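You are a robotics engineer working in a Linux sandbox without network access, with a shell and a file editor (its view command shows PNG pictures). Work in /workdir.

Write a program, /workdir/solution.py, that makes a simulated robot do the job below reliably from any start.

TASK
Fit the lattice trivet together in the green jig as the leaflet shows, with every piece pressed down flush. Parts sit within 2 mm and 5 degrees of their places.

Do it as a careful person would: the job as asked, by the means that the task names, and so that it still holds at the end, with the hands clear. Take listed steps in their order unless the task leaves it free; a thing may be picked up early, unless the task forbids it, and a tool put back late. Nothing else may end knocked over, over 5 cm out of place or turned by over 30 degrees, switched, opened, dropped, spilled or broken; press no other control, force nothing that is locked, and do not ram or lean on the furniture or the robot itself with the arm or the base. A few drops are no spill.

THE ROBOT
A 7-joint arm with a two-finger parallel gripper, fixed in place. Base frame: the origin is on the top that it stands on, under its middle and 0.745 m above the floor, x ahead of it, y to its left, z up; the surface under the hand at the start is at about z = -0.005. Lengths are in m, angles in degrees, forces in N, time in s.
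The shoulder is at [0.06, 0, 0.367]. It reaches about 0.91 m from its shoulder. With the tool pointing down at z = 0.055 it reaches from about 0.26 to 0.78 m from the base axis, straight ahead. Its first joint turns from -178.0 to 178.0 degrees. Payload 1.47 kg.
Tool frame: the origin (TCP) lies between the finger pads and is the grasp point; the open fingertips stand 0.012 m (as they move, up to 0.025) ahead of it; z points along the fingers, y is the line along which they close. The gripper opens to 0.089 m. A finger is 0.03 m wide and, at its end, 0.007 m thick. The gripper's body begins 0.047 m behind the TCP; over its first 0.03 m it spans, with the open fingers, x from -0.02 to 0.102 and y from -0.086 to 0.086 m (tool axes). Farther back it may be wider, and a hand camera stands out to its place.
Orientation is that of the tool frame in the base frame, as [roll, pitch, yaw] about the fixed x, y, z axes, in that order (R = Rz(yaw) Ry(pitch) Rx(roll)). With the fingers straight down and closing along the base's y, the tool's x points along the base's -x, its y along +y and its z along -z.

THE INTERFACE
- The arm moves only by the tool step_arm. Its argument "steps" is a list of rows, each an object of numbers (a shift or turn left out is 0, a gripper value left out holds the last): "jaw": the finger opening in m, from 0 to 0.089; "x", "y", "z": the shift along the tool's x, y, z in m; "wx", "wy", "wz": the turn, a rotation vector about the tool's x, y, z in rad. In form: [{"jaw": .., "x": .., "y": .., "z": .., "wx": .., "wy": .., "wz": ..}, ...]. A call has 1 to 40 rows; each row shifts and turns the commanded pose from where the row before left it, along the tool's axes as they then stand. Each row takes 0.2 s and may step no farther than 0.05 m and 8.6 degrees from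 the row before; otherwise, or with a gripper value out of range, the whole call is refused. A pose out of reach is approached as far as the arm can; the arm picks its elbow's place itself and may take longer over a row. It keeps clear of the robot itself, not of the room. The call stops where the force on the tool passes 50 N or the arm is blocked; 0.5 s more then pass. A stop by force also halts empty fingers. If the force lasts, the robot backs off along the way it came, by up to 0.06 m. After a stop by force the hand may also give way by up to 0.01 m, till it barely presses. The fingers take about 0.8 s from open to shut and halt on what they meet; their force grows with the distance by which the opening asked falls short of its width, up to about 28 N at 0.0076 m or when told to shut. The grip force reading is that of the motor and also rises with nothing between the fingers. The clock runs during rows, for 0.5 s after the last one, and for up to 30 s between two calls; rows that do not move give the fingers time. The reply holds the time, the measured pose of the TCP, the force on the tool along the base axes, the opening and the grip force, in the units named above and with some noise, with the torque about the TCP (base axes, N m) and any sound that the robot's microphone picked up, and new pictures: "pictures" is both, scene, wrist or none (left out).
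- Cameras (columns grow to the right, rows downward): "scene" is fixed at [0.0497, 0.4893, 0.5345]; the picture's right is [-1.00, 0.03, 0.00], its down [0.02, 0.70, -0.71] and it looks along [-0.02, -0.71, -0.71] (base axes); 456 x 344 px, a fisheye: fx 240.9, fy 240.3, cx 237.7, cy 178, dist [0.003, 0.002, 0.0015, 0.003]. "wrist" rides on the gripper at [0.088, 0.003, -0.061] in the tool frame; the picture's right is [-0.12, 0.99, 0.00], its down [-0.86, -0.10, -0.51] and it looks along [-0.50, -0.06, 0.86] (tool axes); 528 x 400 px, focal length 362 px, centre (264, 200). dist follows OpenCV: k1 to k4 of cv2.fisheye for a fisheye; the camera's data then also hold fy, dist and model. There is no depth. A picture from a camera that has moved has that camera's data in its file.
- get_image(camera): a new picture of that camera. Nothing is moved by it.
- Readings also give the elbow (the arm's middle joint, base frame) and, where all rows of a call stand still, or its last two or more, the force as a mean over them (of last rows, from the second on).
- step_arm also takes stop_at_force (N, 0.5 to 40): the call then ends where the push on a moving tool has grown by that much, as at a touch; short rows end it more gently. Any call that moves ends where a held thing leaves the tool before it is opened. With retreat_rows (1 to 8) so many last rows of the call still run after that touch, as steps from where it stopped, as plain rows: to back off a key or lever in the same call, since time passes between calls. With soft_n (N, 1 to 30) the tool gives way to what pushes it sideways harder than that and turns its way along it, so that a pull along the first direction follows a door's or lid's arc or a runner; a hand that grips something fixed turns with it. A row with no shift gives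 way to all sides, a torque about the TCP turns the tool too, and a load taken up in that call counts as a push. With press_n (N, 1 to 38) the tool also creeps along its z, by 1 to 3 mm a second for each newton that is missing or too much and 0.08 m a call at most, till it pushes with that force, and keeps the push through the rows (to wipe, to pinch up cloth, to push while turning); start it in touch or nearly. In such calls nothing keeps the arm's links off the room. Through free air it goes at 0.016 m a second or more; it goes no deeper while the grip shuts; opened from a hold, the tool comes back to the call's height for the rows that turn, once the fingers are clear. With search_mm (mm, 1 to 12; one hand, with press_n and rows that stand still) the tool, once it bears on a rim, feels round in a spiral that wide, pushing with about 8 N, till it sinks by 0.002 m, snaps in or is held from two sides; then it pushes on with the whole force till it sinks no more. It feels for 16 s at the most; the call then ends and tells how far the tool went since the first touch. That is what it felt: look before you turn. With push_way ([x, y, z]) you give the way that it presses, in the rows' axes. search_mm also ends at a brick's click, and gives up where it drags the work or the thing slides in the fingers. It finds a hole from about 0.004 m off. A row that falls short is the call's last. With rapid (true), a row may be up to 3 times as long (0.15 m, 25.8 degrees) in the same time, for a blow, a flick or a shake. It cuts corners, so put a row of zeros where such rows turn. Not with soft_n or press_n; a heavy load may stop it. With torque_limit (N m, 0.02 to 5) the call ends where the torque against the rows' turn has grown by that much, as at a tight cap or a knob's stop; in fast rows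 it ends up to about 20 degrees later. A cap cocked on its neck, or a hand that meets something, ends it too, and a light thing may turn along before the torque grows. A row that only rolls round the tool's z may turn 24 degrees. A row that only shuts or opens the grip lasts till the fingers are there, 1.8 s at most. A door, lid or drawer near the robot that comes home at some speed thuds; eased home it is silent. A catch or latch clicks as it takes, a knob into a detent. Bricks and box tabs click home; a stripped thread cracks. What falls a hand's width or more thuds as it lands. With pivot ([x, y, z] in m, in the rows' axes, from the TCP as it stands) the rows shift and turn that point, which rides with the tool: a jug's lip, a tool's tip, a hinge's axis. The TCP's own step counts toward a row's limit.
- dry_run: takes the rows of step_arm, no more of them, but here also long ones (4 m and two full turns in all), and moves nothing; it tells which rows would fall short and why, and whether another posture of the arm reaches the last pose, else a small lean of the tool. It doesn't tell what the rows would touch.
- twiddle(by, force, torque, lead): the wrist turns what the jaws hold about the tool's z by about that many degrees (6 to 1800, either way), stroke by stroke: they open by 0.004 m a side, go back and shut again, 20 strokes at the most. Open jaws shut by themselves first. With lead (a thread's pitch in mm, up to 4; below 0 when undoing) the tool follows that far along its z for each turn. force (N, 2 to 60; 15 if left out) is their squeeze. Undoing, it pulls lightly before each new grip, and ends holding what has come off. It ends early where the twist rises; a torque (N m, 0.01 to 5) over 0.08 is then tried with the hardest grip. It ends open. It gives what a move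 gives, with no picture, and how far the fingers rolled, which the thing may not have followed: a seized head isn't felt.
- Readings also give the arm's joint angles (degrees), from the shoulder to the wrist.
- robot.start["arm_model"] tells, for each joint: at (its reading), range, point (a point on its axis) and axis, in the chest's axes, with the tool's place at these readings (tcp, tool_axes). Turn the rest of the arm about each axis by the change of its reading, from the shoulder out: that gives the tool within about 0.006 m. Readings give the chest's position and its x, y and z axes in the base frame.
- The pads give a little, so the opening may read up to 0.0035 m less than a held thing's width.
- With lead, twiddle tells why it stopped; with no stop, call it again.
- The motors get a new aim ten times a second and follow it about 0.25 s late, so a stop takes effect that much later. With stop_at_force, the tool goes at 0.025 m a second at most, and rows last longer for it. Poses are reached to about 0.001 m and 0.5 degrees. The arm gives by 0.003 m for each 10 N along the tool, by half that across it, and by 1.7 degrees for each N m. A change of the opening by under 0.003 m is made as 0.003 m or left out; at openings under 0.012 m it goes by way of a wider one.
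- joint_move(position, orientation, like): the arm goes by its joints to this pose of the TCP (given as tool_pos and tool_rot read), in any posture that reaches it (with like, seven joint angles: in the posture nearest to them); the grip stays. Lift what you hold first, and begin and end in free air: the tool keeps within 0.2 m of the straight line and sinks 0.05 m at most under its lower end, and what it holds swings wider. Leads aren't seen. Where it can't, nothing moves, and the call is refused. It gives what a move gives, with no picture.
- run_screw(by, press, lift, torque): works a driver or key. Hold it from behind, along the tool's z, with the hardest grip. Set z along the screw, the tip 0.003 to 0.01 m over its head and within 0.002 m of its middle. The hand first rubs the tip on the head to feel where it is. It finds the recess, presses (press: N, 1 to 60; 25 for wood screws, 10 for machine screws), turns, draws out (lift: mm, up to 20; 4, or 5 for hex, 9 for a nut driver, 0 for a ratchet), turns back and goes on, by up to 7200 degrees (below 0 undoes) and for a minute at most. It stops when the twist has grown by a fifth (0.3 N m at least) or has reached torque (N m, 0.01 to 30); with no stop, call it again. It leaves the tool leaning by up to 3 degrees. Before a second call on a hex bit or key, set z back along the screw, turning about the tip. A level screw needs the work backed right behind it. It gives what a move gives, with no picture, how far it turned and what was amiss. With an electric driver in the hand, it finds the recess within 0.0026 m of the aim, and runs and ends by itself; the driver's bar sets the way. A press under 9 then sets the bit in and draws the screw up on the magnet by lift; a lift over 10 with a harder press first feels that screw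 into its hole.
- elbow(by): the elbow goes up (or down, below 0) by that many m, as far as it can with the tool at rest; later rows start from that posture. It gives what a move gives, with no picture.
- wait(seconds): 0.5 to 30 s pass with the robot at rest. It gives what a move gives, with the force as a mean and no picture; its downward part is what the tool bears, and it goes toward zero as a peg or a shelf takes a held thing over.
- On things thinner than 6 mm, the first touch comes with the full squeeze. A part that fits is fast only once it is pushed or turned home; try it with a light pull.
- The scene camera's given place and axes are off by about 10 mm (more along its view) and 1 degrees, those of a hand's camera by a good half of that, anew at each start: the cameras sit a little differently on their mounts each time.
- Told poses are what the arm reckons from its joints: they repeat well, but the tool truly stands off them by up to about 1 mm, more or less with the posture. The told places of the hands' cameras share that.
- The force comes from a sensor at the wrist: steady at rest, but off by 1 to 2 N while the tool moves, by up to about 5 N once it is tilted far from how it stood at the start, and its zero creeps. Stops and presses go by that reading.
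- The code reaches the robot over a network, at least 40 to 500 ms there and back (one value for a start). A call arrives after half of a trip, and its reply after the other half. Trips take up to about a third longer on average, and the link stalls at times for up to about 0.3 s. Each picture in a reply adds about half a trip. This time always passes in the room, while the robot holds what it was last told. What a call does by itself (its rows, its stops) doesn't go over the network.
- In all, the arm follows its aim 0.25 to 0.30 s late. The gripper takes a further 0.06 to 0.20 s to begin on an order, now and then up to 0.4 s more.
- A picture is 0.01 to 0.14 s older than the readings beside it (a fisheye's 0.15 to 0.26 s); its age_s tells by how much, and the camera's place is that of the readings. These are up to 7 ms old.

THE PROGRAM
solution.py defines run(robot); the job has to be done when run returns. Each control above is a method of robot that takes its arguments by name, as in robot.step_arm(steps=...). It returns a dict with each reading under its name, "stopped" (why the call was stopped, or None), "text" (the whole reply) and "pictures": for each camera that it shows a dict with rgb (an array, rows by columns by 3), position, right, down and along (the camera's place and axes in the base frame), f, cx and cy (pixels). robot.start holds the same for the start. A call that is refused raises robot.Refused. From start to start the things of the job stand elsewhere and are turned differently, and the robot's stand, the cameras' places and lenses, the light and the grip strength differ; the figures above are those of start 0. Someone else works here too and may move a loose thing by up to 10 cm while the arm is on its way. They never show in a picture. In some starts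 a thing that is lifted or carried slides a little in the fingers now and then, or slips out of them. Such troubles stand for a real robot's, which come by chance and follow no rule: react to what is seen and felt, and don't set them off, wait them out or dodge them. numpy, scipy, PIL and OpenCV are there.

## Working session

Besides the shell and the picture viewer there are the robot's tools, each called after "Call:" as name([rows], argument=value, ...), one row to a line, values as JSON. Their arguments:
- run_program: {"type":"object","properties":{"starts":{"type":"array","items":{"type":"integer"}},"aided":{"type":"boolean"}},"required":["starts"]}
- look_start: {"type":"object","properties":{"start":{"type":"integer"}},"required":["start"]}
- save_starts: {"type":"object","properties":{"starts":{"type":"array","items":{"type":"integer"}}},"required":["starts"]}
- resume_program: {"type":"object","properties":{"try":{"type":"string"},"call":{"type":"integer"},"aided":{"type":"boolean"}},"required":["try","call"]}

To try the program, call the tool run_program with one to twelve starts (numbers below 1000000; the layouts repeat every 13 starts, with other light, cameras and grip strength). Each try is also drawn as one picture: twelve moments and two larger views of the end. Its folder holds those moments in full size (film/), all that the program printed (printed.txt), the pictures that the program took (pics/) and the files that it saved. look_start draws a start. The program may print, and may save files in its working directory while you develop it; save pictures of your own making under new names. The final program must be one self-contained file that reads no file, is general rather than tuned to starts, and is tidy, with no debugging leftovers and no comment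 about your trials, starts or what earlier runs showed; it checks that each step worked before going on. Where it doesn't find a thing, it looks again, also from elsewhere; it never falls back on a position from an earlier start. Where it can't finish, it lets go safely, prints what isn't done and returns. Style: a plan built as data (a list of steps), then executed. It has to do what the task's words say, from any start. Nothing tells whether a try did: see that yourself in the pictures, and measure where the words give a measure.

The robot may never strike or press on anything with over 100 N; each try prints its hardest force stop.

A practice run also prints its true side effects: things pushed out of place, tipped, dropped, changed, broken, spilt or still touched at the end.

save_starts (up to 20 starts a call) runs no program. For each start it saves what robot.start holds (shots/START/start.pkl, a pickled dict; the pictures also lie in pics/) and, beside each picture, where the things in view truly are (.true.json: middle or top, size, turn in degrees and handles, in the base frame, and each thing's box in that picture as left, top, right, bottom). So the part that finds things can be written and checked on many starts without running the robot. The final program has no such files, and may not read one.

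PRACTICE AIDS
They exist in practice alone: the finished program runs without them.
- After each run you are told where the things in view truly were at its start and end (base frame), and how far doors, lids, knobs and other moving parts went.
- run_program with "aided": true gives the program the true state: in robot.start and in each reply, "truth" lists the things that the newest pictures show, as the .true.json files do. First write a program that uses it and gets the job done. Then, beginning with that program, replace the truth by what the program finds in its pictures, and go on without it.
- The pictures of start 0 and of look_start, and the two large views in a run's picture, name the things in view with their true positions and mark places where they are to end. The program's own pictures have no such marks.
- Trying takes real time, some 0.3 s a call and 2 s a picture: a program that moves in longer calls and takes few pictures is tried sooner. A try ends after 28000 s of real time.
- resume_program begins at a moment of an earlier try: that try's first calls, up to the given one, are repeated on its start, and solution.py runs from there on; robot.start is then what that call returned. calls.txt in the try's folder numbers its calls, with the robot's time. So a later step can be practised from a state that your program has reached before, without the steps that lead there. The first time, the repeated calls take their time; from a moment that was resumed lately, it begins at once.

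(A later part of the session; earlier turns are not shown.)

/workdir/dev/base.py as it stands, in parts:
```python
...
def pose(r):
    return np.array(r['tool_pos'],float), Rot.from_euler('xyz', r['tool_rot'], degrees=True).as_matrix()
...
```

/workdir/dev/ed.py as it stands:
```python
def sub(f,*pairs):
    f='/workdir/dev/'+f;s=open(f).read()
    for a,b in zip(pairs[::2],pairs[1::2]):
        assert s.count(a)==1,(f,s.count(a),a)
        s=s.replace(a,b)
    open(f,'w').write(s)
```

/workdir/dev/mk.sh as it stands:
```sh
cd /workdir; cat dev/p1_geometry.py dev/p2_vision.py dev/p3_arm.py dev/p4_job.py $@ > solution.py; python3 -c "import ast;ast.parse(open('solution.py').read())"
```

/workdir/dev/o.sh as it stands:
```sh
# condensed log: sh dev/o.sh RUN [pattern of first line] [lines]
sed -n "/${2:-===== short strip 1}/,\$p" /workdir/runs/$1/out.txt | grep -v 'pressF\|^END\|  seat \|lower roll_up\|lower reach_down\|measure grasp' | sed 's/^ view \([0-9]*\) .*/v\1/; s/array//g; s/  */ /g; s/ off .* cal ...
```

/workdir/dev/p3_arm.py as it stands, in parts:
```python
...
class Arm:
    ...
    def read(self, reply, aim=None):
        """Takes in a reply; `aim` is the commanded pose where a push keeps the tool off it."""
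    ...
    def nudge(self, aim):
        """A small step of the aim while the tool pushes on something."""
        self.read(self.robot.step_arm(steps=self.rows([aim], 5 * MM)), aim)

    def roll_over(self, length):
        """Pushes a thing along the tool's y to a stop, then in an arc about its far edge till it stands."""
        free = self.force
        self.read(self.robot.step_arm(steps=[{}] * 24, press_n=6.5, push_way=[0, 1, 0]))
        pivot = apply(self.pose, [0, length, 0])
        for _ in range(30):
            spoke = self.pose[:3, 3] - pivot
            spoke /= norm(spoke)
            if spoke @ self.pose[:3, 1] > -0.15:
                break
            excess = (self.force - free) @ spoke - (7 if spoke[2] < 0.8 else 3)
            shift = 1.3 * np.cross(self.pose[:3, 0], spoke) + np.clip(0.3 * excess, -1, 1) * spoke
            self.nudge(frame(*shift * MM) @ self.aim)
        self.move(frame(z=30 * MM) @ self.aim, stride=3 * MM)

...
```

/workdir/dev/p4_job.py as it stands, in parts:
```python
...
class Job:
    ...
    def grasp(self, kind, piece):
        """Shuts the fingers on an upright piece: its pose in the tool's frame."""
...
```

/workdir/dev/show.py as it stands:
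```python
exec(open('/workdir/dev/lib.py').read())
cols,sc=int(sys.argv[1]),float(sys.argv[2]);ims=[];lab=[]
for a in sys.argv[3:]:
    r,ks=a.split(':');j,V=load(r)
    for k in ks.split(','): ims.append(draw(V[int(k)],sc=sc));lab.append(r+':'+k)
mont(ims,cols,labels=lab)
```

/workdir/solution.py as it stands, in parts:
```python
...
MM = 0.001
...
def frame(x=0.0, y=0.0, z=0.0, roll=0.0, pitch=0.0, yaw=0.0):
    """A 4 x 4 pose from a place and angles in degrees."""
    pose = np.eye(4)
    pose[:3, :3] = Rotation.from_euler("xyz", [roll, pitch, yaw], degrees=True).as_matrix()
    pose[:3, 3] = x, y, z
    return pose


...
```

```bash
cd /workdir; export OMP_NUM_THREADS=1; grep -c "measure grasp.*tilt 1[0-9]$" runs/0[2-5]*/out.txt | grep -v ":0"; sh dev/o.sh 059_start202 "===== long strip 1" 48 | grep -v "press "; python3 dev/show.py 3 1 059_start202:59,63,66
```

```text
runs/059_start202/out.txt:2
===== long strip 1 call 388
v44 v45  measure upright long [ 0.99 1.95 -0.13 0. 0.52] sup 0.99 ends 1.00 n 124 TRUE [-0.2 0.1 0.3] yaw -1 tilt 0
 measure upright long [ 2.44 1.69 -0.02 0. 1.95] sup 0.99 ends 1.00 n 124 TRUE [-0.9 -0.2 0.2] yaw 0 tilt 0
v46 v47 v48 v49  hold [24.02 0. 23.4 ] [180. -12.1 0. ] w 0.0057 26.8 call 417
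 INJECT 0.24536619365881218 call 418
long strip 1: the arm stopped: injected drop
v50  measure seated long [-1.36 -0.2 0.22 -0.04 -0.01] sup 0.40 ends 0.50 n 124 TRUE [173.9 -19.5 4. ] yaw -19 tilt 3
v51  measure upright long [ 0.25 -2.24 0.13 0. 0.32] sup 0.97 ends 0.83 n 114 TRUE [0. 0.2 0.1] yaw -0 tilt 0
v52 v53 v54  stray (([204.08, -35.24, 9.96]), ([ 0. , 1.83, -19.77]), 'TRUE [ 23.6 -19.7 -2.5] yaw -6 tilt 0')
 pinch False w 0.0281 call 453
 pinch False w 0.0165 call 468
 pinch False w 0.0165 call 483
 pinch False w 0.0165 call 498
 pinch (([75.57, 0.4 , 22.34]), ([-180. , -1.53, 0.01])) w 0.0057 call 508
 lower bring_down 2 left 6.9 call 515
v55  measure upright long [ 0. -0.42 -0.07 0. 0.12] sup 0.59 ends 0.00 n 124 TRUE [-34.3 -0.3 0.6] yaw -0 tilt 0
 measure upright long [ 0. -0.44 -0.08 0. 0.14] sup 0.65 ends 0.00 n 124 TRUE [-28.3 -0.3 0.6] yaw -0 tilt 0
 measure upright long [ 0. -0.42 -0.08 0. 0.12] sup 0.57 ends 0.00 n 124 TRUE [-40.3 -0.3 0.6] yaw -0 tilt 0
 measure upright long [ 0. -0.46 -0.09 0. 0.13] sup 0.68 ends 0.00 n 124 TRUE [-22.3 -0.3 0.6] yaw -0 tilt 0
 measure upright long [ 0. -0.42 -0.09 0. 0.13] sup 0.56 ends 0.00 n 124 TRUE [-46.3 -0.3 0.6] yaw -0 tilt 0
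 measure upright long [ 0. -0.48 -0.12 0. 0.13] sup 0.73 ends 0.00 n 124 TRUE [-16.3 -0.3 0.6] yaw -0 tilt 0
 measure upright long [ 0. -0.4 -0.07 0. 0.14] sup 0.54 ends 0.00 n 119 TRUE [-52.3 -0.3 0.6] yaw -0 tilt 0
 measure upright long [ 0. -0.49 -0.11 0. 0.14] sup 0.75 ends 0.00 n 124 TRUE [-10.3 -0.3 0.6] yaw -0 tilt 0
 measure upright long [ 0. -0.37 -0.06 0. 0.15] sup 0.53 ends 0.00 n 115 TRUE [-58.3 -0.3 0.6] yaw -0 tilt 0
 measure upright long [-3.66 -0.56 -0.37 0. 0.21] sup 0.86 ends 1.00 n 124 TRUE [-0.6 -0.3 0.9] yaw -0 tilt 0
 measure standing short [0. 0. 0. 0. 0.] sup 0.62 ends 0.00 n 112 TRUE [ -15.5 -126.4 11.9] yaw 90 tilt 0
v56  hold [-24.12 0. 15.07] [180. 0.3 0. ] w 0.0057 27.4 call 531
v57  measure insert held long [ 0. -0.24 0. 0. 0.12] sup 0.78 ends 0.00 n 32 TRUE [ 0.2 -0.4 1.4] yaw -0 tilt 0
 lower feel 7 left -0.6 call 555
v58  measure seated long [-0.14 -0.13 0.18 -0.38 -0.14] sup 0.99 ends 1.00 n 124 TRUE [-0.2 -0.1 0.2] yaw 0 tilt 1
===== long strip 2 call 569
v59  measure upright long [ 0.39 1.84 0.01 0. -0.89] sup 0.69 ends 0.50 n 124 TRUE [-0.1 -2.7 1.2] yaw -0 tilt 17
 measure upright long [ 0.3 2.82 -0.17 0. -0.94] sup 0.95 ends 0.50 n 124 TRUE [ 0.8 -2.9 1.4] yaw -0 tilt 16
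v60 v61 v62 v63 long strip 2: the piece isn't where it was seen
v64  measure upright long [ 0.37 2.56 0.04 0. -0.08] sup 0.48 ends 0.50 n 124 TRUE [ 0. -3.7 1.2] yaw -1 tilt 17
 measure upright long [ 0.53 2.09 -0.14 0. -0.91] sup 0.69 ends 0.50 n 124 TRUE [ 0.7 -2.5 1.3] yaw -0 tilt 16
 measure upright long [-1.15 1.36 -0.01 0. 0.15] sup 0.31 ends 0.50 n 124 TRUE [95.1 -8.4 1.2] yaw -9 tilt 17
v65 v66  measure upright long [ 0.64 -0.27 -0.15 0. 1.03] sup 0.95 ends 1.00 n 124 TRUE [-0.1 2.4 1.3] yaw -0 tilt 16
 measure upright long [-1.48 2.62 -0.18 0. -0.93] sup 0.94 ends 0.38 n 124 TRUE [ 0.7 -2.6 1.4] yaw -0 tilt 17
v67 v68 v69 v70  hold [24.63 0. 24.96] [180. -13.9 0. ] w 0.0057 27.1 call 630
v71  measure insert held long [ 0. -0.13 0. 0. 0.17] sup 0.89 ends 0.00 n 44 TRUE [0.1 0.7 0.6] yaw -0 tilt 0
 lower feel 7 left -0.1 call 652
v72  measure seated long [ 0.16 -0.25 0.39 0.05 -0.15] sup 0.99 ends 1.00 n 106 TRUE [-0.4 0.1 -0.1] yaw 0 tilt 0
===== long strip 3 call 666
```

View /tmp/m.png

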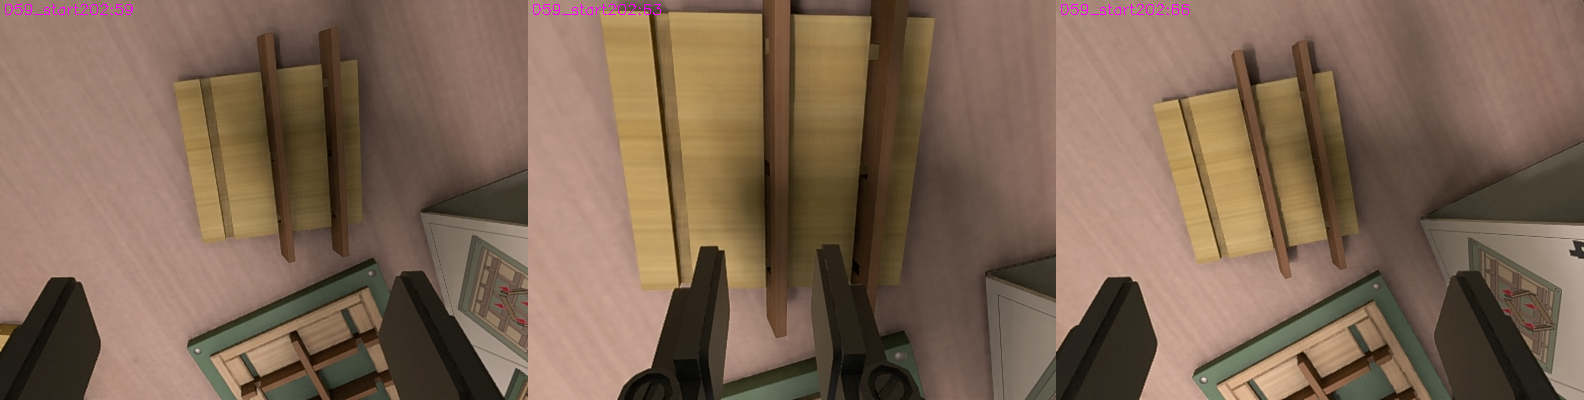

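```bash
cd /workdir; python3 - <<'E'
exec(open('/workdir/dev/ed.py').read())
sub('p3_arm.py','''            if spoke @ self.pose[:3, 1] > -0.15:
                break
            excess = (self.force - free) @ spoke - (7 if spoke[2] < 0.8 else 3)
            shift = 1.3 * np.cross(self.pose[:3, 0], spoke) + np.clip(0.3 * excess, -1, 1) * spoke
            self.nudge(frame(*shift * MM) @ self.aim)
''','''            push, onward = self.force - free, np.cross(self.pose[:3, 0], spoke)
            if onward[2] < 0.15 or push @ onward < -4:
                break
            excess = push @ spoke - (7 if spoke[2] < 0.8 else 3)
            self.nudge(frame(*(1.3 * onward + np.clip(0.3 * excess, -1, 1) * spoke) * MM) @ self.aim)
''')
E
sh dev/mk.sh; python3 -m pyflakes solution.py 2>&1 | head; awk 'length>120' solution.py | wc -l; wc -l solution.py; python3 - <<'E'
import ast,re,collections
s=open('/workdir/solution.py').read();t=ast.parse(s)
names=[n.name for n in ast.walk(t) if isinstance(n,(ast.FunctionDef,ast.ClassDef))]+[x.id for n in t.body if isinstance(n,ast.Assign) for tt in n.targets for x in ast.walk(tt) if isinstance(x,ast.Name)]
print([n for n in names if len(re.findall(r'\b'+n+r'\b',s))<2])
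E
cp solution.py dev/old/clean_060.py
```

```text
python3.13: No module named pyflakes
0
1089 solution.py
[]
```

Call:
run_program(starts=[1300,1301,1302,1303,1304,1305,1306,1307,1308,1309,1310,1311])

```text
start 1300: the program ran to its end; ended at 1390 s after 967 calls; force stops 0; side effects: none; picture: runs/060_start1300/film.png
truly, at the start (base frame, m): short trivet strip middle [0.699, -0.149, 0.014], turned -158.0 degrees; long trivet strip middle [0.712, -0.344, 0.014], turned 11.0 degrees; short trivet strip middle [0.716, -0.191, 0.014], turned -158.0 degrees; long trivet strip middle [0.72, -0.389, 0.014], turned 11.0 degrees; short trivet strip middle [0.71, -0.243, 0.014], turned -157.0 degrees; long trivet strip middle [0.729, -0.434, 0.014], turned 11.0 degrees; pale diagonal middle [0.311, -0.247, 0.014], turned -9.0 degrees; pale diagonal middle [0.303, -0.292, 0.014], turned -9.0 degrees; pale diagonal middle [0.296, -0.337, 0.014], turned -11.0 degrees; pale diagonal middle [0.289, -0.382, 0.014], turned 172.0 degrees
truly, at the end (base frame, m): short trivet strip middle [0.435, -0.352, 0.017], turned 94.0 degrees; long trivet strip middle [0.488, -0.348, 0.017], turned 4.0 degrees; short trivet strip middle [0.488, -0.348, 0.017], turned -86.0 degrees; long trivet strip middle [0.491, -0.401, 0.017], turned 4.0 degrees; short trivet strip middle [0.541, -0.345, 0.017], turned 94.0 degrees; long trivet strip middle [0.484, -0.295, 0.017], turned 4.0 degrees; pale diagonal middle [0.516, -0.373, 0.017], turned 49.0 degrees; pale diagonal middle [0.513, -0.32, 0.017], turned -41.0 degrees; pale diagonal middle [0.463, -0.376, 0.017], turned -41.0 degrees; pale diagonal middle [0.46, -0.324, 0.017], turned -131.0 degrees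; leaflet middle [0.437, -0.553, 0.118], turned -175.0 degrees; diagonal holder middle [0.3, -0.315, 0.003], turned 171.0 degrees; long strip holder middle [0.717, -0.358, 0.003], turned -180.0 degrees; short strip holder middle [0.716, -0.192, 0.003], turned -157.0 degrees
short strip 2: the arm stopped: stopped in row 16: the held thing left the tool; the commanded pose is now the measured one
short strip 2: the fingers found no hold where the piece lay
short strip 2: the arm stopped: stopped in row 16: the held thing left the tool; the commanded pose is now the measured one
The trivet is fitted together and pressed flush.

start 1301: the program ran to its end; ended at 512 s after 359 calls; force stops 0; side effects: none; picture: runs/060_start1301/film.png
truly, at the start (base frame, m): short trivet strip middle [0.649, -0.16, 0.012], turned 166.0 degrees; long trivet strip middle [0.742, -0.436, 0.012], turned -33.0 degrees; short trivet strip middle [0.638, -0.204, 0.012], turned 166.0 degrees; long trivet strip middle [0.717, -0.474, 0.012], turned -33.0 degrees; short trivet strip middle [0.627, -0.249, 0.012], turned 166.0 degrees; long trivet strip middle [0.692, -0.513, 0.012], turned -33.0 degrees; pale diagonal middle [0.263, -0.15, 0.012], turned -10.0 degrees; pale diagonal middle [0.255, -0.195, 0.012], turned -10.0 degrees; pale diagonal middle [0.247, -0.24, 0.012], turned -10.0 degrees; pale diagonal middle [0.24, -0.286, 0.012], turned -10.0 degrees; diagonal holder middle [0.251, -0.218, 0.0], turned 170.0 degrees; short strip holder middle [0.638, -0.204, 0.0], turned 166.0 degrees
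truly, at the end (base frame, m): short trivet strip middle [0.388, -0.397, 0.014], turned 87.0 degrees; long trivet strip middle [0.742, -0.436, 0.012], turned -33.0 degrees; short trivet strip middle [0.441, -0.4, 0.014], turned 87.0 degrees; long trivet strip middle [0.717, -0.474, 0.012], turned -33.0 degrees; short trivet strip middle [0.494, -0.404, 0.014], turned 87.0 degrees; long trivet strip middle [0.692, -0.513, 0.012], turned -33.0 degrees; pale diagonal middle [0.263, -0.15, 0.012], turned -10.0 degrees; pale diagonal middle [0.255, -0.195, 0.012], turned -10.0 degrees; pale diagonal middle [0.247, -0.24, 0.012], turned -10.0 degrees; pale diagonal middle [0.24, -0.286, 0.012], turned -10.0 degrees; long strip holder middle [0.717, -0.474, 0.0], turned 147.0 degrees; short strip holder middle [0.638, -0.204, 0.0], turned 166.0 degrees; leaflet middle [0.354, -0.611, 0.116], turned 179.0 degrees
long strip 1: the piece isn't where it was seen
long strip 1: the piece isn't where it was seen
long strip 1: the piece isn't where it was seen
long strip 1: the piece isn't where it was seen
long strip 1: the piece isn't where it was seen
long strip 1: the piece isn't where it was seen
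long strip 1: the piece isn't where it was seen
long strip 1: the piece isn't where it was seen
long strip 1: the piece isn't where it was seen
long strip 1: the piece isn't where it was seen
long strip 1: the piece isn't where it was seen
long strip 1: the piece isn't where it was seen
Stopped: long strip 1 couldn't be fitted. Not done: long strip 1, long strip 2, long strip 3, diagonal 1, diagonal 2, diagonal 3, diagonal 4.

start 1302: the program ran to its end; ended at 900 s after 655 calls; force stops 0; side effects: none; picture: runs/060_start1302/film.png
truly, at the start (base frame, m): short trivet strip middle [0.691, -0.203, 0.014], turned 180.0 degrees; long trivet strip middle [0.622, -0.462, 0.014], turned 21.0 degrees; short trivet strip middle [0.691, -0.249, 0.014], turned 180.0 degrees; long trivet strip middle [0.638, -0.504, 0.014], turned 21.0 degrees; short trivet strip middle [0.69, -0.294, 0.014], turned 180.0 degrees; long trivet strip middle [0.654, -0.547, 0.014], turned 21.0 degrees; pale diagonal middle [0.163, -0.265, 0.014], turned 21.0 degrees; pale diagonal middle [0.179, -0.308, 0.014], turned 21.0 degrees; pale diagonal middle [0.195, -0.351, 0.014], turned 21.0 degrees; pale diagonal middle [0.211, -0.394, 0.014], turned 21.0 degrees; leaflet middle [0.233, -0.612, 0.126], turned 172.0 degrees; diagonal holder middle [0.187, -0.33, 0.002], turned -159.0 degrees
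truly, at the end (base frame, m): short trivet strip middle [0.375, -0.414, 0.016], turned 84.0 degrees; long trivet strip middle [0.427, -0.419, 0.016], turned -6.0 degrees; short trivet strip middle [0.427, -0.42, 0.016], turned 84.0 degrees; long trivet strip middle [0.422, -0.472, 0.016], turned -6.0 degrees; short trivet strip middle [0.48, -0.425, 0.016], turned 84.0 degrees; long trivet strip middle [0.433, -0.367, 0.016], turned -6.0 degrees; pale diagonal middle [0.451, -0.449, 0.016], turned 39.0 degrees; pale diagonal middle [0.457, -0.396, 0.016], turned -52.0 degrees; pale diagonal middle [0.398, -0.443, 0.016], turned -51.0 degrees; pale diagonal middle [0.404, -0.391, 0.016], turned 38.0 degrees; long strip holder middle [0.633, -0.474, 0.002], turned -174.0 degrees; leaflet middle [0.233, -0.612, 0.126], turned 172.0 degrees; diagonal holder middle [0.187, -0.33, 0.002], turned -159.0 degrees; short strip holder middle [0.691, -0.249, 0.002], turned 180.0 degrees
The trivet is fitted together and pressed flush.

start 1303: the program ran to its end; ended at 1062 s after 687 calls; force stops 0; side effects: none; picture: runs/060_start1303/film.png
truly, at the start (base frame, m): short trivet strip middle [0.6, -0.118, 0.018], turned 164.0 degrees; long trivet strip middle [0.678, -0.414, 0.018], turned 6.0 degrees; short trivet strip middle [0.588, -0.16, 0.018], turned 164.0 degrees; long trivet strip middle [0.683, -0.458, 0.018], turned 6.0 degrees; short trivet strip middle [0.576, -0.203, 0.018], turned 164.0 degrees; long trivet strip middle [0.688, -0.502, 0.018], turned 6.0 degrees; pale diagonal middle [0.254, -0.306, 0.018], turned -47.0 degrees; pale diagonal middle [0.222, -0.336, 0.018], turned -47.0 degrees; pale diagonal middle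 [0.19, -0.367, 0.018], turned -47.0 degrees; pale diagonal middle [0.158, -0.397, 0.018], turned -47.0 degrees; short strip holder middle [0.588, -0.16, 0.008], turned 164.0 degrees
truly, at the end (base frame, m): short trivet strip middle [0.408, -0.392, 0.02], turned 89.0 degrees; long trivet strip middle [0.459, -0.392, 0.02], turned -1.0 degrees; short trivet strip middle [0.459, -0.393, 0.02], turned 89.0 degrees; long trivet strip middle [0.458, -0.443, 0.02], turned -1.0 degrees; short trivet strip middle [0.51, -0.394, 0.02], turned 89.0 degrees; long trivet strip middle [0.46, -0.342, 0.02], turned -1.0 degrees; pale diagonal middle [0.484, -0.418, 0.02], turned 44.0 degrees; pale diagonal middle [0.485, -0.368, 0.02], turned -46.0 degrees; pale diagonal middle [0.433, -0.418, 0.02], turned -46.0 degrees; pale diagonal middle [0.434, -0.367, 0.02], turned 44.0 degrees; leaflet middle [0.334, -0.598, 0.127], turned -178.0 degrees; long strip holder middle [0.683, -0.426, 0.008], turned 176.0 degrees; diagonal holder middle [0.206, -0.351, 0.008], turned 133.0 degrees; short strip holder middle [0.588, -0.16, 0.008], turned 164.0 degrees
The trivet is fitted together and pressed flush.

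start 1304: the program ran to its end; ended at 1090 s after 641 calls; force stops 0; side effects: none; picture: runs/060_start1304/film.png
truly, at the start (base frame, m): short trivet strip middle [0.163, 0.613, 0.017], turned -76.0 degrees; long trivet strip middle [0.406, 0.678, 0.017], turned 77.0 degrees; short trivet strip middle [0.205, 0.623, 0.017], turned -76.0 degrees; long trivet strip middle [0.448, 0.668, 0.017], turned 77.0 degrees; short trivet strip middle [0.247, 0.633, 0.017], turned -76.0 degrees; long trivet strip middle [0.49, 0.658, 0.017], turned 77.0 degrees; pale diagonal middle [0.188, 0.207, 0.017], turned 76.0 degrees; pale diagonal middle [0.23, 0.197, 0.017], turned 76.0 degrees; pale diagonal middle [0.272, 0.187, 0.017], turned 76.0 degrees; pale diagonal middle [0.314, 0.177, 0.017], turned 76.0 degrees; diagonal holder middle [0.251, 0.192, 0.007], turned -104.0 degrees; short strip holder middle [0.205, 0.623, 0.007], turned -76.0 degrees
truly, at the end (base frame, m): short trivet strip middle [0.365, 0.355, 0.019], turned 177.0 degrees; long trivet strip middle [0.368, 0.405, 0.019], turned 87.0 degrees; short trivet strip middle [0.368, 0.405, 0.019], turned 177.0 degrees; long trivet strip middle [0.418, 0.402, 0.019], turned 87.0 degrees; short trivet strip middle [0.37, 0.455, 0.019], turned 177.0 degrees; long trivet strip middle [0.318, 0.407, 0.019], turned 87.0 degrees; pale diagonal middle [0.394, 0.429, 0.019], turned 132.0 degrees; pale diagonal middle [0.344, 0.431, 0.019], turned 42.0 degrees; pale diagonal middle [0.392, 0.378, 0.019], turned 43.0 degrees; pale diagonal middle [0.341, 0.381, 0.019], turned 132.0 degrees; leaflet middle [0.576, 0.354, 0.122], turned -96.0 degrees; diagonal holder middle [0.251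, 0.192, 0.007], turned -104.0 degrees; short strip holder middle [0.205, 0.623, 0.007], turned -76.0 degrees; long strip holder middle [0.448, 0.668, 0.007], turned -103.0 degrees
The trivet is fitted together and pressed flush.

start 1305: the program ran to its end; ended at 991 s after 639 calls; force stops 0; side effects: none; picture: runs/060_start1305/film.png
truly, at the start (base frame, m): short trivet strip middle [0.602, -0.087, 0.014], turned -157.0 degrees; long trivet strip middle [0.729, -0.269, 0.014], turned 3.0 degrees; short trivet strip middle [0.608, -0.132, 0.014], turned -157.0 degrees; long trivet strip middle [0.732, -0.311, 0.014], turned 3.0 degrees; short trivet strip middle [0.635, -0.165, 0.014], turned -157.0 degrees; long trivet strip middle [0.734, -0.354, 0.014], turned 3.0 degrees; pale diagonal middle [0.247, -0.259, 0.014], turned -4.0 degrees; pale diagonal middle [0.244, -0.302, 0.014], turned -4.0 degrees; pale diagonal middle [0.241, -0.344, 0.014], turned -4.0 degrees; pale diagonal middle [0.238, -0.387, 0.014], turned -4.0 degrees; worn sleeve middle [0.076, -0.309, 0.033], turned 175.0 degrees; diagonal holder middle [0.243, -0.323, 0.003], turned 176.0 degrees; leaflet middle [0.426, -0.55, 0.126], turned -177.0 degrees
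truly, at the end (base frame, m): short trivet strip middle [0.449, -0.335, 0.015], turned 96.0 degrees; long trivet strip middle [0.498, -0.33, 0.015], turned 6.0 degrees; short trivet strip middle [0.498, -0.329, 0.015], turned 96.0 degrees; long trivet strip middle [0.504, -0.378, 0.015], turned 6.0 degrees; short trivet strip middle [0.548, -0.324, 0.015], turned 96.0 degrees; long trivet strip middle [0.493, -0.28, 0.015], turned 6.0 degrees; pale diagonal middle [0.526, -0.351, 0.015], turned 52.0 degrees; pale diagonal middle [0.521, -0.302, 0.015], turned -39.0 degrees; pale diagonal middle [0.477, -0.357, 0.015], turned -39.0 degrees; pale diagonal middle [0.471, -0.307, 0.015], turned 51.0 degrees; leaflet middle [0.426, -0.55, 0.126], turned -177.0 degrees; long strip holder middle [0.732, -0.311, 0.003], turned -177.0 degrees; short strip holder middle [0.619, -0.127, 0.003], turned -157.0 degrees; diagonal holder middle [0.243, -0.323, 0.003], turned 176.0 degrees
The trivet is fitted together and pressed flush.

start 1306: the program ran to its end; ended at 721 s after 427 calls; force stops 0; side effects: none; picture: runs/060_start1306/film.png
truly, at the start (base frame, m): short trivet strip middle [0.594, -0.237, 0.012], turned -161.0 degrees; long trivet strip middle [0.656, -0.481, 0.012], turned -9.0 degrees; short trivet strip middle [0.609, -0.282, 0.012], turned -161.0 degrees; long trivet strip middle [0.648, -0.528, 0.012], turned -9.0 degrees; short trivet strip middle [0.625, -0.327, 0.012], turned -161.0 degrees; long trivet strip middle [0.64, -0.575, 0.012], turned -9.0 degrees; pale diagonal middle [0.188, -0.278, 0.012], turned 171.0 degrees; pale diagonal middle [0.182, -0.325, 0.012], turned -8.0 degrees; pale diagonal middle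 [0.176, -0.372, 0.012], turned -8.0 degrees; pale diagonal middle [0.169, -0.419, 0.012], turned -8.0 degrees; short strip holder middle [0.609, -0.282, 0.0], turned -161.0 degrees
truly, at the end (base frame, m): short trivet strip middle [0.313, -0.376, 0.014], turned 84.0 degrees; long trivet strip middle [0.367, -0.382, 0.014], turned -6.0 degrees; short trivet strip middle [0.367, -0.382, 0.014], turned 84.0 degrees; long trivet strip middle [0.648, -0.528, 0.012], turned -9.0 degrees; short trivet strip middle [0.421, -0.388, 0.014], turned 84.0 degrees; long trivet strip middle [0.64, -0.575, 0.012], turned -9.0 degrees; pale diagonal middle [0.188, -0.278, 0.012], turned 171.0 degrees; pale diagonal middle [0.182, -0.325, 0.012], turned -8.0 degrees; pale diagonal middle [0.176, -0.372, 0.012], turned -8.0 degrees; pale diagonal middle [0.169, -0.419, 0.012], turned -8.0 degrees; long strip holder middle [0.648, -0.528, 0.0], turned 171.0 degrees; short strip holder middle [0.61, -0.283, 0.0], turned -161.0 degrees; leaflet middle [0.234, -0.571, 0.118], turned 172.0 degrees
long strip 2: the piece isn't where it was seen
long strip 2: the piece isn't where it was seen
long strip 2: the piece isn't where it was seen
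long strip 2: the piece isn't where it was seen
long strip 2: the piece isn't where it was seen
long strip 2: the piece isn't where it was seen
long strip 2: the piece isn't where it was seen
long strip 2: the piece isn't where it was seen
long strip 2: the piece isn't where it was seen
long strip 2: the piece isn't where it was seen
long strip 2: the piece isn't where it was seen
long strip 2: the piece isn't where it was seen
Stopped: long strip 2 couldn't be fitted. Not done: long strip 2, long strip 3, diagonal 1, diagonal 2, diagonal 3, diagonal 4.

start 1307: the program ran to its end; ended at 1010 s after 772 calls; force stops 0; side effects: none; picture: runs/060_start1307/film.png
truly, at the start (base frame, m): short trivet strip middle [0.572, 0.397, 0.011], turned -171.0 degrees; long trivet strip middle [0.816, 0.203, 0.011], turned 14.0 degrees; short trivet strip middle [0.578, 0.355, 0.011], turned -171.0 degrees; long trivet strip middle [0.826, 0.163, 0.011], turned 14.0 degrees; short trivet strip middle [0.584, 0.314, 0.011], turned -171.0 degrees; long trivet strip middle [0.837, 0.122, 0.011], turned 14.0 degrees; pale diagonal middle [0.318, 0.121, 0.011], turned 36.0 degrees; pale diagonal middle [0.342, 0.087, 0.011], turned 36.0 degrees; pale diagonal middle [0.367, 0.053, 0.011], turned 36.0 degrees; pale diagonal middle [0.391, 0.019, 0.011], turned 36.0 degrees; diagonal holder middle [0.355, 0.07, 0.001], turned -144.0 degrees; worn sleeve middle [0.248, -0.13, 0.03], turned -167.0 degrees; short strip holder middle [0.578, 0.355, 0.001], turned -171.0 degrees; leaflet middle [0.7, -0.143, 0.118], turned -144.0 degrees
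truly, at the end (base frame, m): short trivet strip middle [0.655, 0.1, 0.013], turned 130.0 degrees; long trivet strip middle [0.618, 0.068, 0.013], turned 40.0 degrees; short trivet strip middle [0.618, 0.069, 0.013], turned 130.0 degrees; long trivet strip middle [0.649, 0.031, 0.013], turned 40.0 degrees; short trivet strip middle [0.581, 0.037, 0.013], turned 130.0 degrees; long trivet strip middle [0.587, 0.106, 0.013], turned 40.0 degrees; pale diagonal middle [0.652, 0.065, 0.013], turned 85.0 degrees; pale diagonal middle [0.621, 0.103, 0.013], turned -5.0 degrees; pale diagonal middle [0.615, 0.034, 0.013], turned -5.0 degrees; pale diagonal middle [0.584, 0.071, 0.013], turned 85.0 degrees; leaflet middle [0.7, -0.143, 0.118], turned -144.0 degrees; long strip holder middle [0.826, 0.163, 0.001], turned -166.0 degrees; diagonal holder middle [0.355, 0.07, 0.001], turned -144.0 degrees; short strip holder middle [0.578, 0.355, 0.001], turned -172.0 degrees; worn sleeve middle [0.248, -0.13, 0.03], turned -167.0 degrees
long strip 2: the arm stopped: stopped in row 14: the held thing left the tool; the commanded pose is now the measured one
long strip 3: the arm stopped: stopped in row 7: the held thing left the tool; the commanded pose is now the measured one
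The trivet is fitted together and pressed flush.

start 1308: the program ran to its end; ended at 861 s after 648 calls; force stops 0; side effects: none; picture: runs/060_start1308/film.png
truly, at the start (base frame, m): short trivet strip middle [0.731, -0.035, 0.014], turned 171.0 degrees; long trivet strip middle [0.776, -0.272, 0.014], turned -11.0 degrees; short trivet strip middle [0.715, -0.078, 0.014], turned 171.0 degrees; long trivet strip middle [0.767, -0.315, 0.014], turned -11.0 degrees; short trivet strip middle [0.709, -0.121, 0.014], turned 171.0 degrees; long trivet strip middle [0.758, -0.358, 0.014], turned -11.0 degrees; pale diagonal middle [0.277, -0.113, 0.014], turned -14.0 degrees; pale diagonal middle [0.266, -0.156, 0.014], turned -14.0 degrees; pale diagonal middle [0.256, -0.199, 0.014], turned -14.0 degrees; pale diagonal middle [0.245, -0.242, 0.014], turned -14.0 degrees; diagonal holder middle [0.261, -0.177, 0.004], turned 166.0 degrees; leaflet middle [0.455, -0.529, 0.122], turned -173.0 degrees
truly, at the end (base frame, m): short trivet strip middle [0.57, -0.303, 0.016], turned 97.0 degrees; long trivet strip middle [0.519, -0.309, 0.016], turned 7.0 degrees; short trivet strip middle [0.468, -0.315, 0.016], turned 96.0 degrees; long trivet strip middle [0.525, -0.359, 0.016], turned 7.0 degrees; short trivet strip middle [0.519, -0.309, 0.016], turned 96.0 degrees; long trivet strip middle [0.514, -0.258, 0.016], turned 7.0 degrees; pale diagonal middle [0.548, -0.331, 0.016], turned 52.0 degrees; pale diagonal middle [0.542, -0.28, 0.016], turned -39.0 degrees; pale diagonal middle [0.497, -0.337, 0.016], turned -38.0 degrees; pale diagonal middle [0.491, -0.286, 0.016], turned 51.0 degrees; leaflet middle [0.455, -0.529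, 0.122], turned -173.0 degrees; long strip holder middle [0.767, -0.314, 0.004], turned 169.0 degrees; diagonal holder middle [0.261, -0.177, 0.004], turned 166.0 degrees; short strip holder middle [0.716, -0.077, 0.004], turned 171.0 degrees
The trivet is fitted together and pressed flush.

start 1309: the program ran to its end; ended at 860 s after 644 calls; force stops 0; side effects: none; picture: runs/060_start1309/film.png
truly, at the start (base frame, m): short trivet strip middle [0.694, -0.119, 0.014], turned 168.0 degrees; long trivet strip middle [0.699, -0.373, 0.014], turned -9.0 degrees; short trivet strip middle [0.685, -0.161, 0.014], turned 168.0 degrees; long trivet strip middle [0.692, -0.415, 0.014], turned -9.0 degrees; short trivet strip middle [0.67, -0.202, 0.014], turned 168.0 degrees; long trivet strip middle [0.685, -0.458, 0.014], turned -9.0 degrees; pale diagonal middle [0.247, -0.228, 0.014], turned -38.0 degrees; short strip holder middle [0.685, -0.161, 0.004], turned 168.0 degrees
truly, at the end (base frame, m): short trivet strip middle [0.457, -0.372, 0.016], turned 90.0 degrees; long trivet strip middle [0.457, -0.372, 0.016], turned 0.0 degrees; short trivet strip middle [0.507, -0.371, 0.016], turned 90.0 degrees; long trivet strip middle [0.457, -0.421, 0.016], turned 0.0 degrees; short trivet strip middle [0.408, -0.372, 0.016], turned 90.0 degrees; long trivet strip middle [0.457, -0.322, 0.016], turned 0.0 degrees; pale diagonal middle [0.482, -0.396, 0.016], turned 46.0 degrees; pale diagonal middle [0.482, -0.347, 0.016], turned -45.0 degrees; pale diagonal middle [0.433, -0.397, 0.016], turned -44.0 degrees; pale diagonal middle [0.432, -0.347, 0.016], turned -135.0 degrees; leaflet middle [0.35, -0.591, 0.123], turned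 180.0 degrees; long strip holder middle [0.692, -0.415, 0.004], turned 171.0 degrees; diagonal holder middle [0.208, -0.279, 0.004], turned 142.0 degrees; short strip holder middle [0.685, -0.161, 0.004], turned 168.0 degrees; worn sleeve middle [0.048, -0.299, 0.033], turned -146.0 degrees
The trivet is fitted together and pressed flush.

start 1310: the program ran to its end; ended at 897 s after 669 calls; force stops 0; side effects: none; picture: runs/060_start1310/film.png
truly, at the start (base frame, m): short trivet strip middle [0.612, -0.088, 0.016], turned -150.0 degrees; long trivet strip middle [0.764, -0.341, 0.016], turned -6.0 degrees; short trivet strip middle [0.635, -0.129, 0.016], turned -150.0 degrees; long trivet strip middle [0.759, -0.387, 0.016], turned -6.0 degrees; short trivet strip middle [0.658, -0.169, 0.016], turned -150.0 degrees; long trivet strip middle [0.755, -0.433, 0.016], turned -6.0 degrees; pale diagonal middle [0.317, -0.115, 0.016], turned -4.0 degrees; pale diagonal middle [0.314, -0.161, 0.016], turned -3.0 degrees; pale diagonal middle [0.31, -0.207, 0.016], turned -4.0 degrees; pale diagonal middle [0.307, -0.253, 0.016], turned -4.0 degrees; leaflet middle [0.386, -0.545, 0.12], turned 176.0 degrees; worn sleeve middle [0.052, -0.276, 0.033], turned -126.0 degrees; diagonal holder middle [0.312, -0.184, 0.005], turned 176.0 degrees; drum washer middle [-0.149, -0.279, 0.116], turned -178.0 degrees
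truly, at the end (base frame, m): short trivet strip middle [0.441, -0.349, 0.018], turned 92.0 degrees; long trivet strip middle [0.494, -0.347, 0.018], turned 2.0 degrees; short trivet strip middle [0.494, -0.347, 0.018], turned 92.0 degrees; long trivet strip middle [0.496, -0.4, 0.018], turned 2.0 degrees; short trivet strip middle [0.547, -0.345, 0.018], turned 92.0 degrees; long trivet strip middle [0.492, -0.294, 0.018], turned 2.0 degrees; pale diagonal middle [0.521, -0.372, 0.018], turned 47.0 degrees; pale diagonal middle [0.52, -0.319, 0.018], turned -43.0 degrees; pale diagonal middle [0.468, -0.375, 0.018], turned -43.0 degrees; pale diagonal middle [0.467, -0.321, 0.018], turned 47.0 degrees; leaflet middle [0.386, -0.545, 0.12], turned 176.0 degrees; diagonal holder middle [0.312, -0.184, 0.005], turned 176.0 degrees; short strip holder middle [0.635, -0.129, 0.005], turned -150.0 degrees; long strip holder middle [0.761, -0.356, 0.005], turned 169.0 degrees
The trivet is fitted together and pressed flush.

start 1311: the program ran to its end; ended at 872 s after 657 calls; force stops 0; side effects: none; picture: runs/060_start1311/film.png
truly, at the start (base frame, m): short trivet strip middle [0.69, -0.039, 0.015], turned 161.0 degrees; long trivet strip middle [0.732, -0.312, 0.015], turned 20.0 degrees; short trivet strip middle [0.675, -0.083, 0.015], turned 161.0 degrees; long trivet strip middle [0.748, -0.355, 0.015], turned 20.0 degrees; short trivet strip middle [0.652, -0.123, 0.015], turned 162.0 degrees; long trivet strip middle [0.764, -0.398, 0.015], turned 20.0 degrees; pale diagonal middle [0.263, -0.281, 0.015], turned 7.0 degrees; pale diagonal middle [0.269, -0.326, 0.015], turned 7.0 degrees; pale diagonal middle [0.275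, -0.372, 0.015], turned 7.0 degrees; pale diagonal middle [0.28, -0.418, 0.015], turned 7.0 degrees; short strip holder middle [0.675, -0.083, 0.004], turned 161.0 degrees
truly, at the end (base frame, m): short trivet strip middle [0.551, -0.316, 0.017], turned 96.0 degrees; long trivet strip middle [0.499, -0.322, 0.017], turned 7.0 degrees; short trivet strip middle [0.499, -0.322, 0.017], turned 97.0 degrees; long trivet strip middle [0.505, -0.374, 0.017], turned 6.0 degrees; short trivet strip middle [0.446, -0.328, 0.017], turned 97.0 degrees; long trivet strip middle [0.748, -0.371, 0.015], turned 9.0 degrees; pale diagonal middle [0.263, -0.281, 0.015], turned 7.0 degrees; pale diagonal middle [0.269, -0.326, 0.015], turned 7.0 degrees; pale diagonal middle [0.275, -0.372, 0.015], turned 7.0 degrees; pale diagonal middle [0.28, -0.418, 0.015], turned 7.0 degrees; long strip holder middle [0.741, -0.324, 0.004], turned -172.0 degrees; leaflet middle [0.469, -0.549, 0.123], turned -173.0 degrees; short strip holder middle [0.675, -0.083, 0.004], turned 161.0 degrees
long strip 3: the piece isn't where it was seen
long strip 3: the piece isn't where it was seen
long strip 3: the piece isn't where it was seen
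long strip 3: the piece isn't where it was seen
long strip 3: the piece isn't where it was seen
long strip 3: the piece isn't where it was seen
long strip 3: the piece isn't where it was seen
long strip 3: the piece isn't where it was seen
long strip 3: the piece isn't where it was seen
long strip 3: the piece isn't where it was seen
long strip 3: the piece isn't where it was seen
long strip 3: the piece isn't where it was seen
Stopped: long strip 3 couldn't be fitted. Not done: long strip 3, diagonal 1, diagonal 2, diagonal 3, diagonal 4.
```

```bash
cd /workdir; ls runs/060_start1301/pics | tail -4; python3 - <<'E'
import cv2,glob,numpy as np
I=[cv2.imread(sorted(glob.glob(f'/workdir/runs/060_start{s}/pics/*wrist.png'))[-1]) for s in (1301,1306,1311)]
cv2.imwrite('/tmp/m.png',cv2.resize(np.hstack(I),None,fx=1.25,fy=1.25,interpolation=cv2.INTER_CUBIC))
E
grep -h "measure grasp long" runs/0[45]*/out.txt | sed 's/.*sup/sup/' | awk '{print $4, $6}' | sort | uniq -c | sort -k2 | head -12;  grep -h "measure grasp" runs/0[45]*/out.txt | sed 's/.*sup/sup/' | awk '{print $2}' | sort | uniq -c | head -12 | tr '\n' ';'
```

```text
393_wrist.json
393_wrist.png
398_wrist.json
398_wrist.png
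      1 0.25 106
      4 0.50 124
      1 0.75 106
      1 0.75 109
      1 0.75 124
      1 0.88 124
      4 1.00 100
      1 1.00 101
      7 1.00 102
      1 1.00 103
      9 1.00 104
      1 1.00 105
      1 0.46;      2 0.51;      2 0.66;      1 0.67;      1 0.68;      2 0.71;      2 0.72;      2 0.73;      4 0.74;      1 0.75;      3 0.76;      3 0.77;
```

View /tmp/m.png

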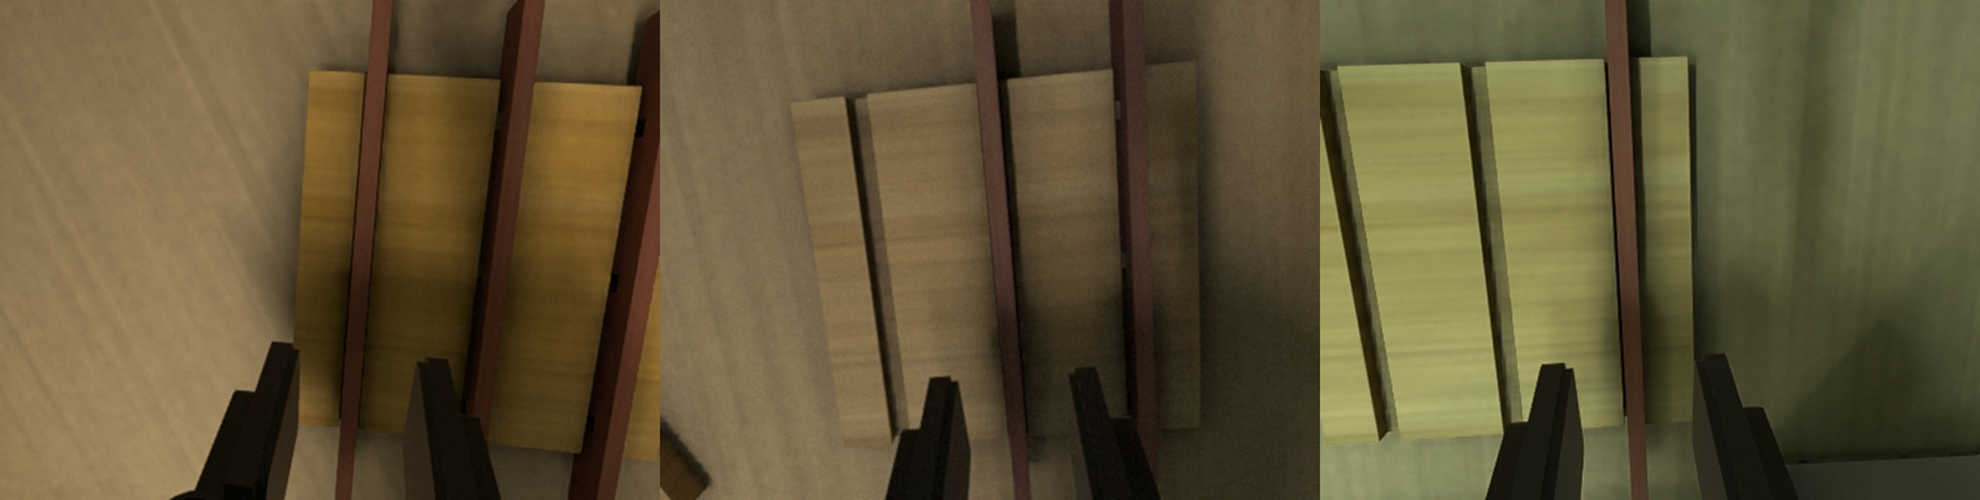

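```bash
cd /workdir; python3 - <<'E'
import glob,re,collections,numpy as np
D=collections.defaultdict(list)
for f in glob.glob('runs/04[1-9]*/out.txt')+glob.glob('runs/05*/out.txt'):
    L=open(f).read().split('\n')
    for i,l in enumerate(L):
        m=re.match(r'  measure (\w+) (\w+) .*sup (\S+) ends (\S+) n (\d+) TRUE \[(.*)\] yaw (\S+) tilt (\S+)',l)
        if m:
            e=np.array(m[6].split(),float);ok=abs(e).max()<3 and abs(float(m[7]))<5 and float(m[8] if m[8]!='None' else 0)<6
            D[m[1],m[2],bool(ok)].append((float(m[3]),float(m[4]),f[5:-8]))
        if l.startswith('  jig'): D['jig','',True].append((float(re.search(r'sup (\S+)',L[i-1])[1]) if 'sup' in L[i-1] else 0,0,f[5:-8]))
        if l.startswith('  spot'): D['spot','',True].append((float(l.split()[1]),0,f[5:-8]))
for k in sorted(D):
    v=sorted(D[k],reverse=not k[2]);print(k,len(v),[a[:2] if not k[2] else a[0] for a in v[:7]],'ends',sorted(a[1] for a in v)[:4] if k[2] else '',v[0][2])
E
```

```text
('grasp', 'diagonal', False) 1 [(0.66, 0.5)] ends  041_start5
('grasp', 'diagonal', True) 81 [0.51, 0.51, 0.66, 0.72, 0.76, 0.76, 0.78] ends [0.44, 0.5, 0.5, 0.5] 041_start8
('grasp', 'long', False) 4 [(0.94, 0.5), (0.92, 0.5), (0.91, 1.0), (0.46, 0.25)] ends  054_start5
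('grasp', 'long', True) 130 [0.67, 0.68, 0.77, 0.79, 0.79, 0.81, 0.82] ends [0.75, 0.75, 0.75, 0.88] 059_start200
('grasp', 'short', True) 123 [0.71, 0.71, 0.72, 0.73, 0.74, 0.74, 0.74] ends [0.47, 0.47, 0.5, 0.59] 059_start200
('insert', 'held', False) 13 [(0.97, 1.0), (0.94, 0.0), (0.92, 1.0), (0.88, 0.75), (0.88, 0.0), (0.88, 0.0), (0.84, 0.0)] ends  054_start5
('insert', 'held', True) 254 [0.36, 0.43, 0.43, 0.45, 0.45, 0.48, 0.5] ends [0.0, 0.0, 0.0, 0.0] 051_start132
('jig', '', True) 33 [0.99, 0.99, 0.99, 0.99, 0.99, 0.99, 0.99] ends [0, 0, 0, 0] 041_start3
('seated', 'diagonal', False) 44 [(1.0, 1.0), (0.92, 0.88), (0.92, 0.75), (0.9, 1.0), (0.82, 0.69), (0.56, 0.88), (0.36, 0.69)] ends  054_start121
('seated', 'diagonal', True) 137 [0.59, 0.61, 0.62, 0.63, 0.63, 0.64, 0.65] ends [0.44, 0.5, 0.5, 0.5] 051_start118
('seated', 'long', False) 37 [(0.95, 0.5), (0.66, 0.5), (0.65, 1.0), (0.65, 0.88), (0.65, 0.75), (0.65, 0.5), (0.65, 0.25)] ends  059_start200
('seated', 'long', True) 164 [0.88, 0.94, 0.95, 0.95, 0.95, 0.96, 0.96] ends [0.0, 0.0, 1.0, 1.0] 045_start107
('seated', 'short', False) 33 [(0.48, 0.28), (0.46, 0.22), (0.46, 0.19), (0.45, 0.22), (0.45, 0.12), (0.44, 0.16), (0.44, 0.12)] ends  059_start205
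('seated', 'short', True) 170 [0.79, 0.85, 0.85, 0.85, 0.85, 0.85, 0.86] ends [0.52, 0.53, 0.53, 0.56] 059_start204
('spot', '', True) 122 [0.24, 0.24, 0.24, 0.24, 0.24, 0.25, 0.25] ends [0, 0, 0, 0] 045_start105
('standing', 'short', False) 20 [(0.93, 0.75), (0.83, 0.41), (0.83, 0.41), (0.77, 0.62), (0.72, 0.03), (0.71, 0.0), (0.71, 0.0)] ends  054_start3
('upright', 'diagonal', False) 172 [(0.93, 0.75), (0.86, 0.38), (0.86, 0.31), (0.84, 0.31), (0.84, 0.25), (0.84, 0.25), (0.84, 0.25)] ends  041_start5
('upright', 'diagonal', True) 289 [0.82, 0.89, 0.91, 0.92, 0.93, 0.95, 0.95] ends [0.62, 0.62, 0.75, 0.75] 041_start8
('upright', 'long', False) 287 [(0.97, 0.5), (0.95, 1.0), (0.95, 0.5), (0.94, 1.0), (0.94, 0.38), (0.92, 0.0), (0.9, 0.5)] ends  059_start205
('upright', 'long', True) 265 [0.72, 0.72, 0.73, 0.73, 0.73, 0.74, 0.74] ends [0.5, 0.75, 0.83, 0.88] 051_start134
('upright', 'short', False) 102 [(0.82, 0.24), (0.81, 0.25), (0.81, 0.2), (0.81, 0.2), (0.8, 0.2), (0.8, 0.2), (0.77, 0.22)] ends  051_start125
('upright', 'short', True) 235 [0.68, 0.71, 0.71, 0.71, 0.71, 0.71, 0.72] ends [0.47, 0.47, 0.5, 0.5] 054_start10
```

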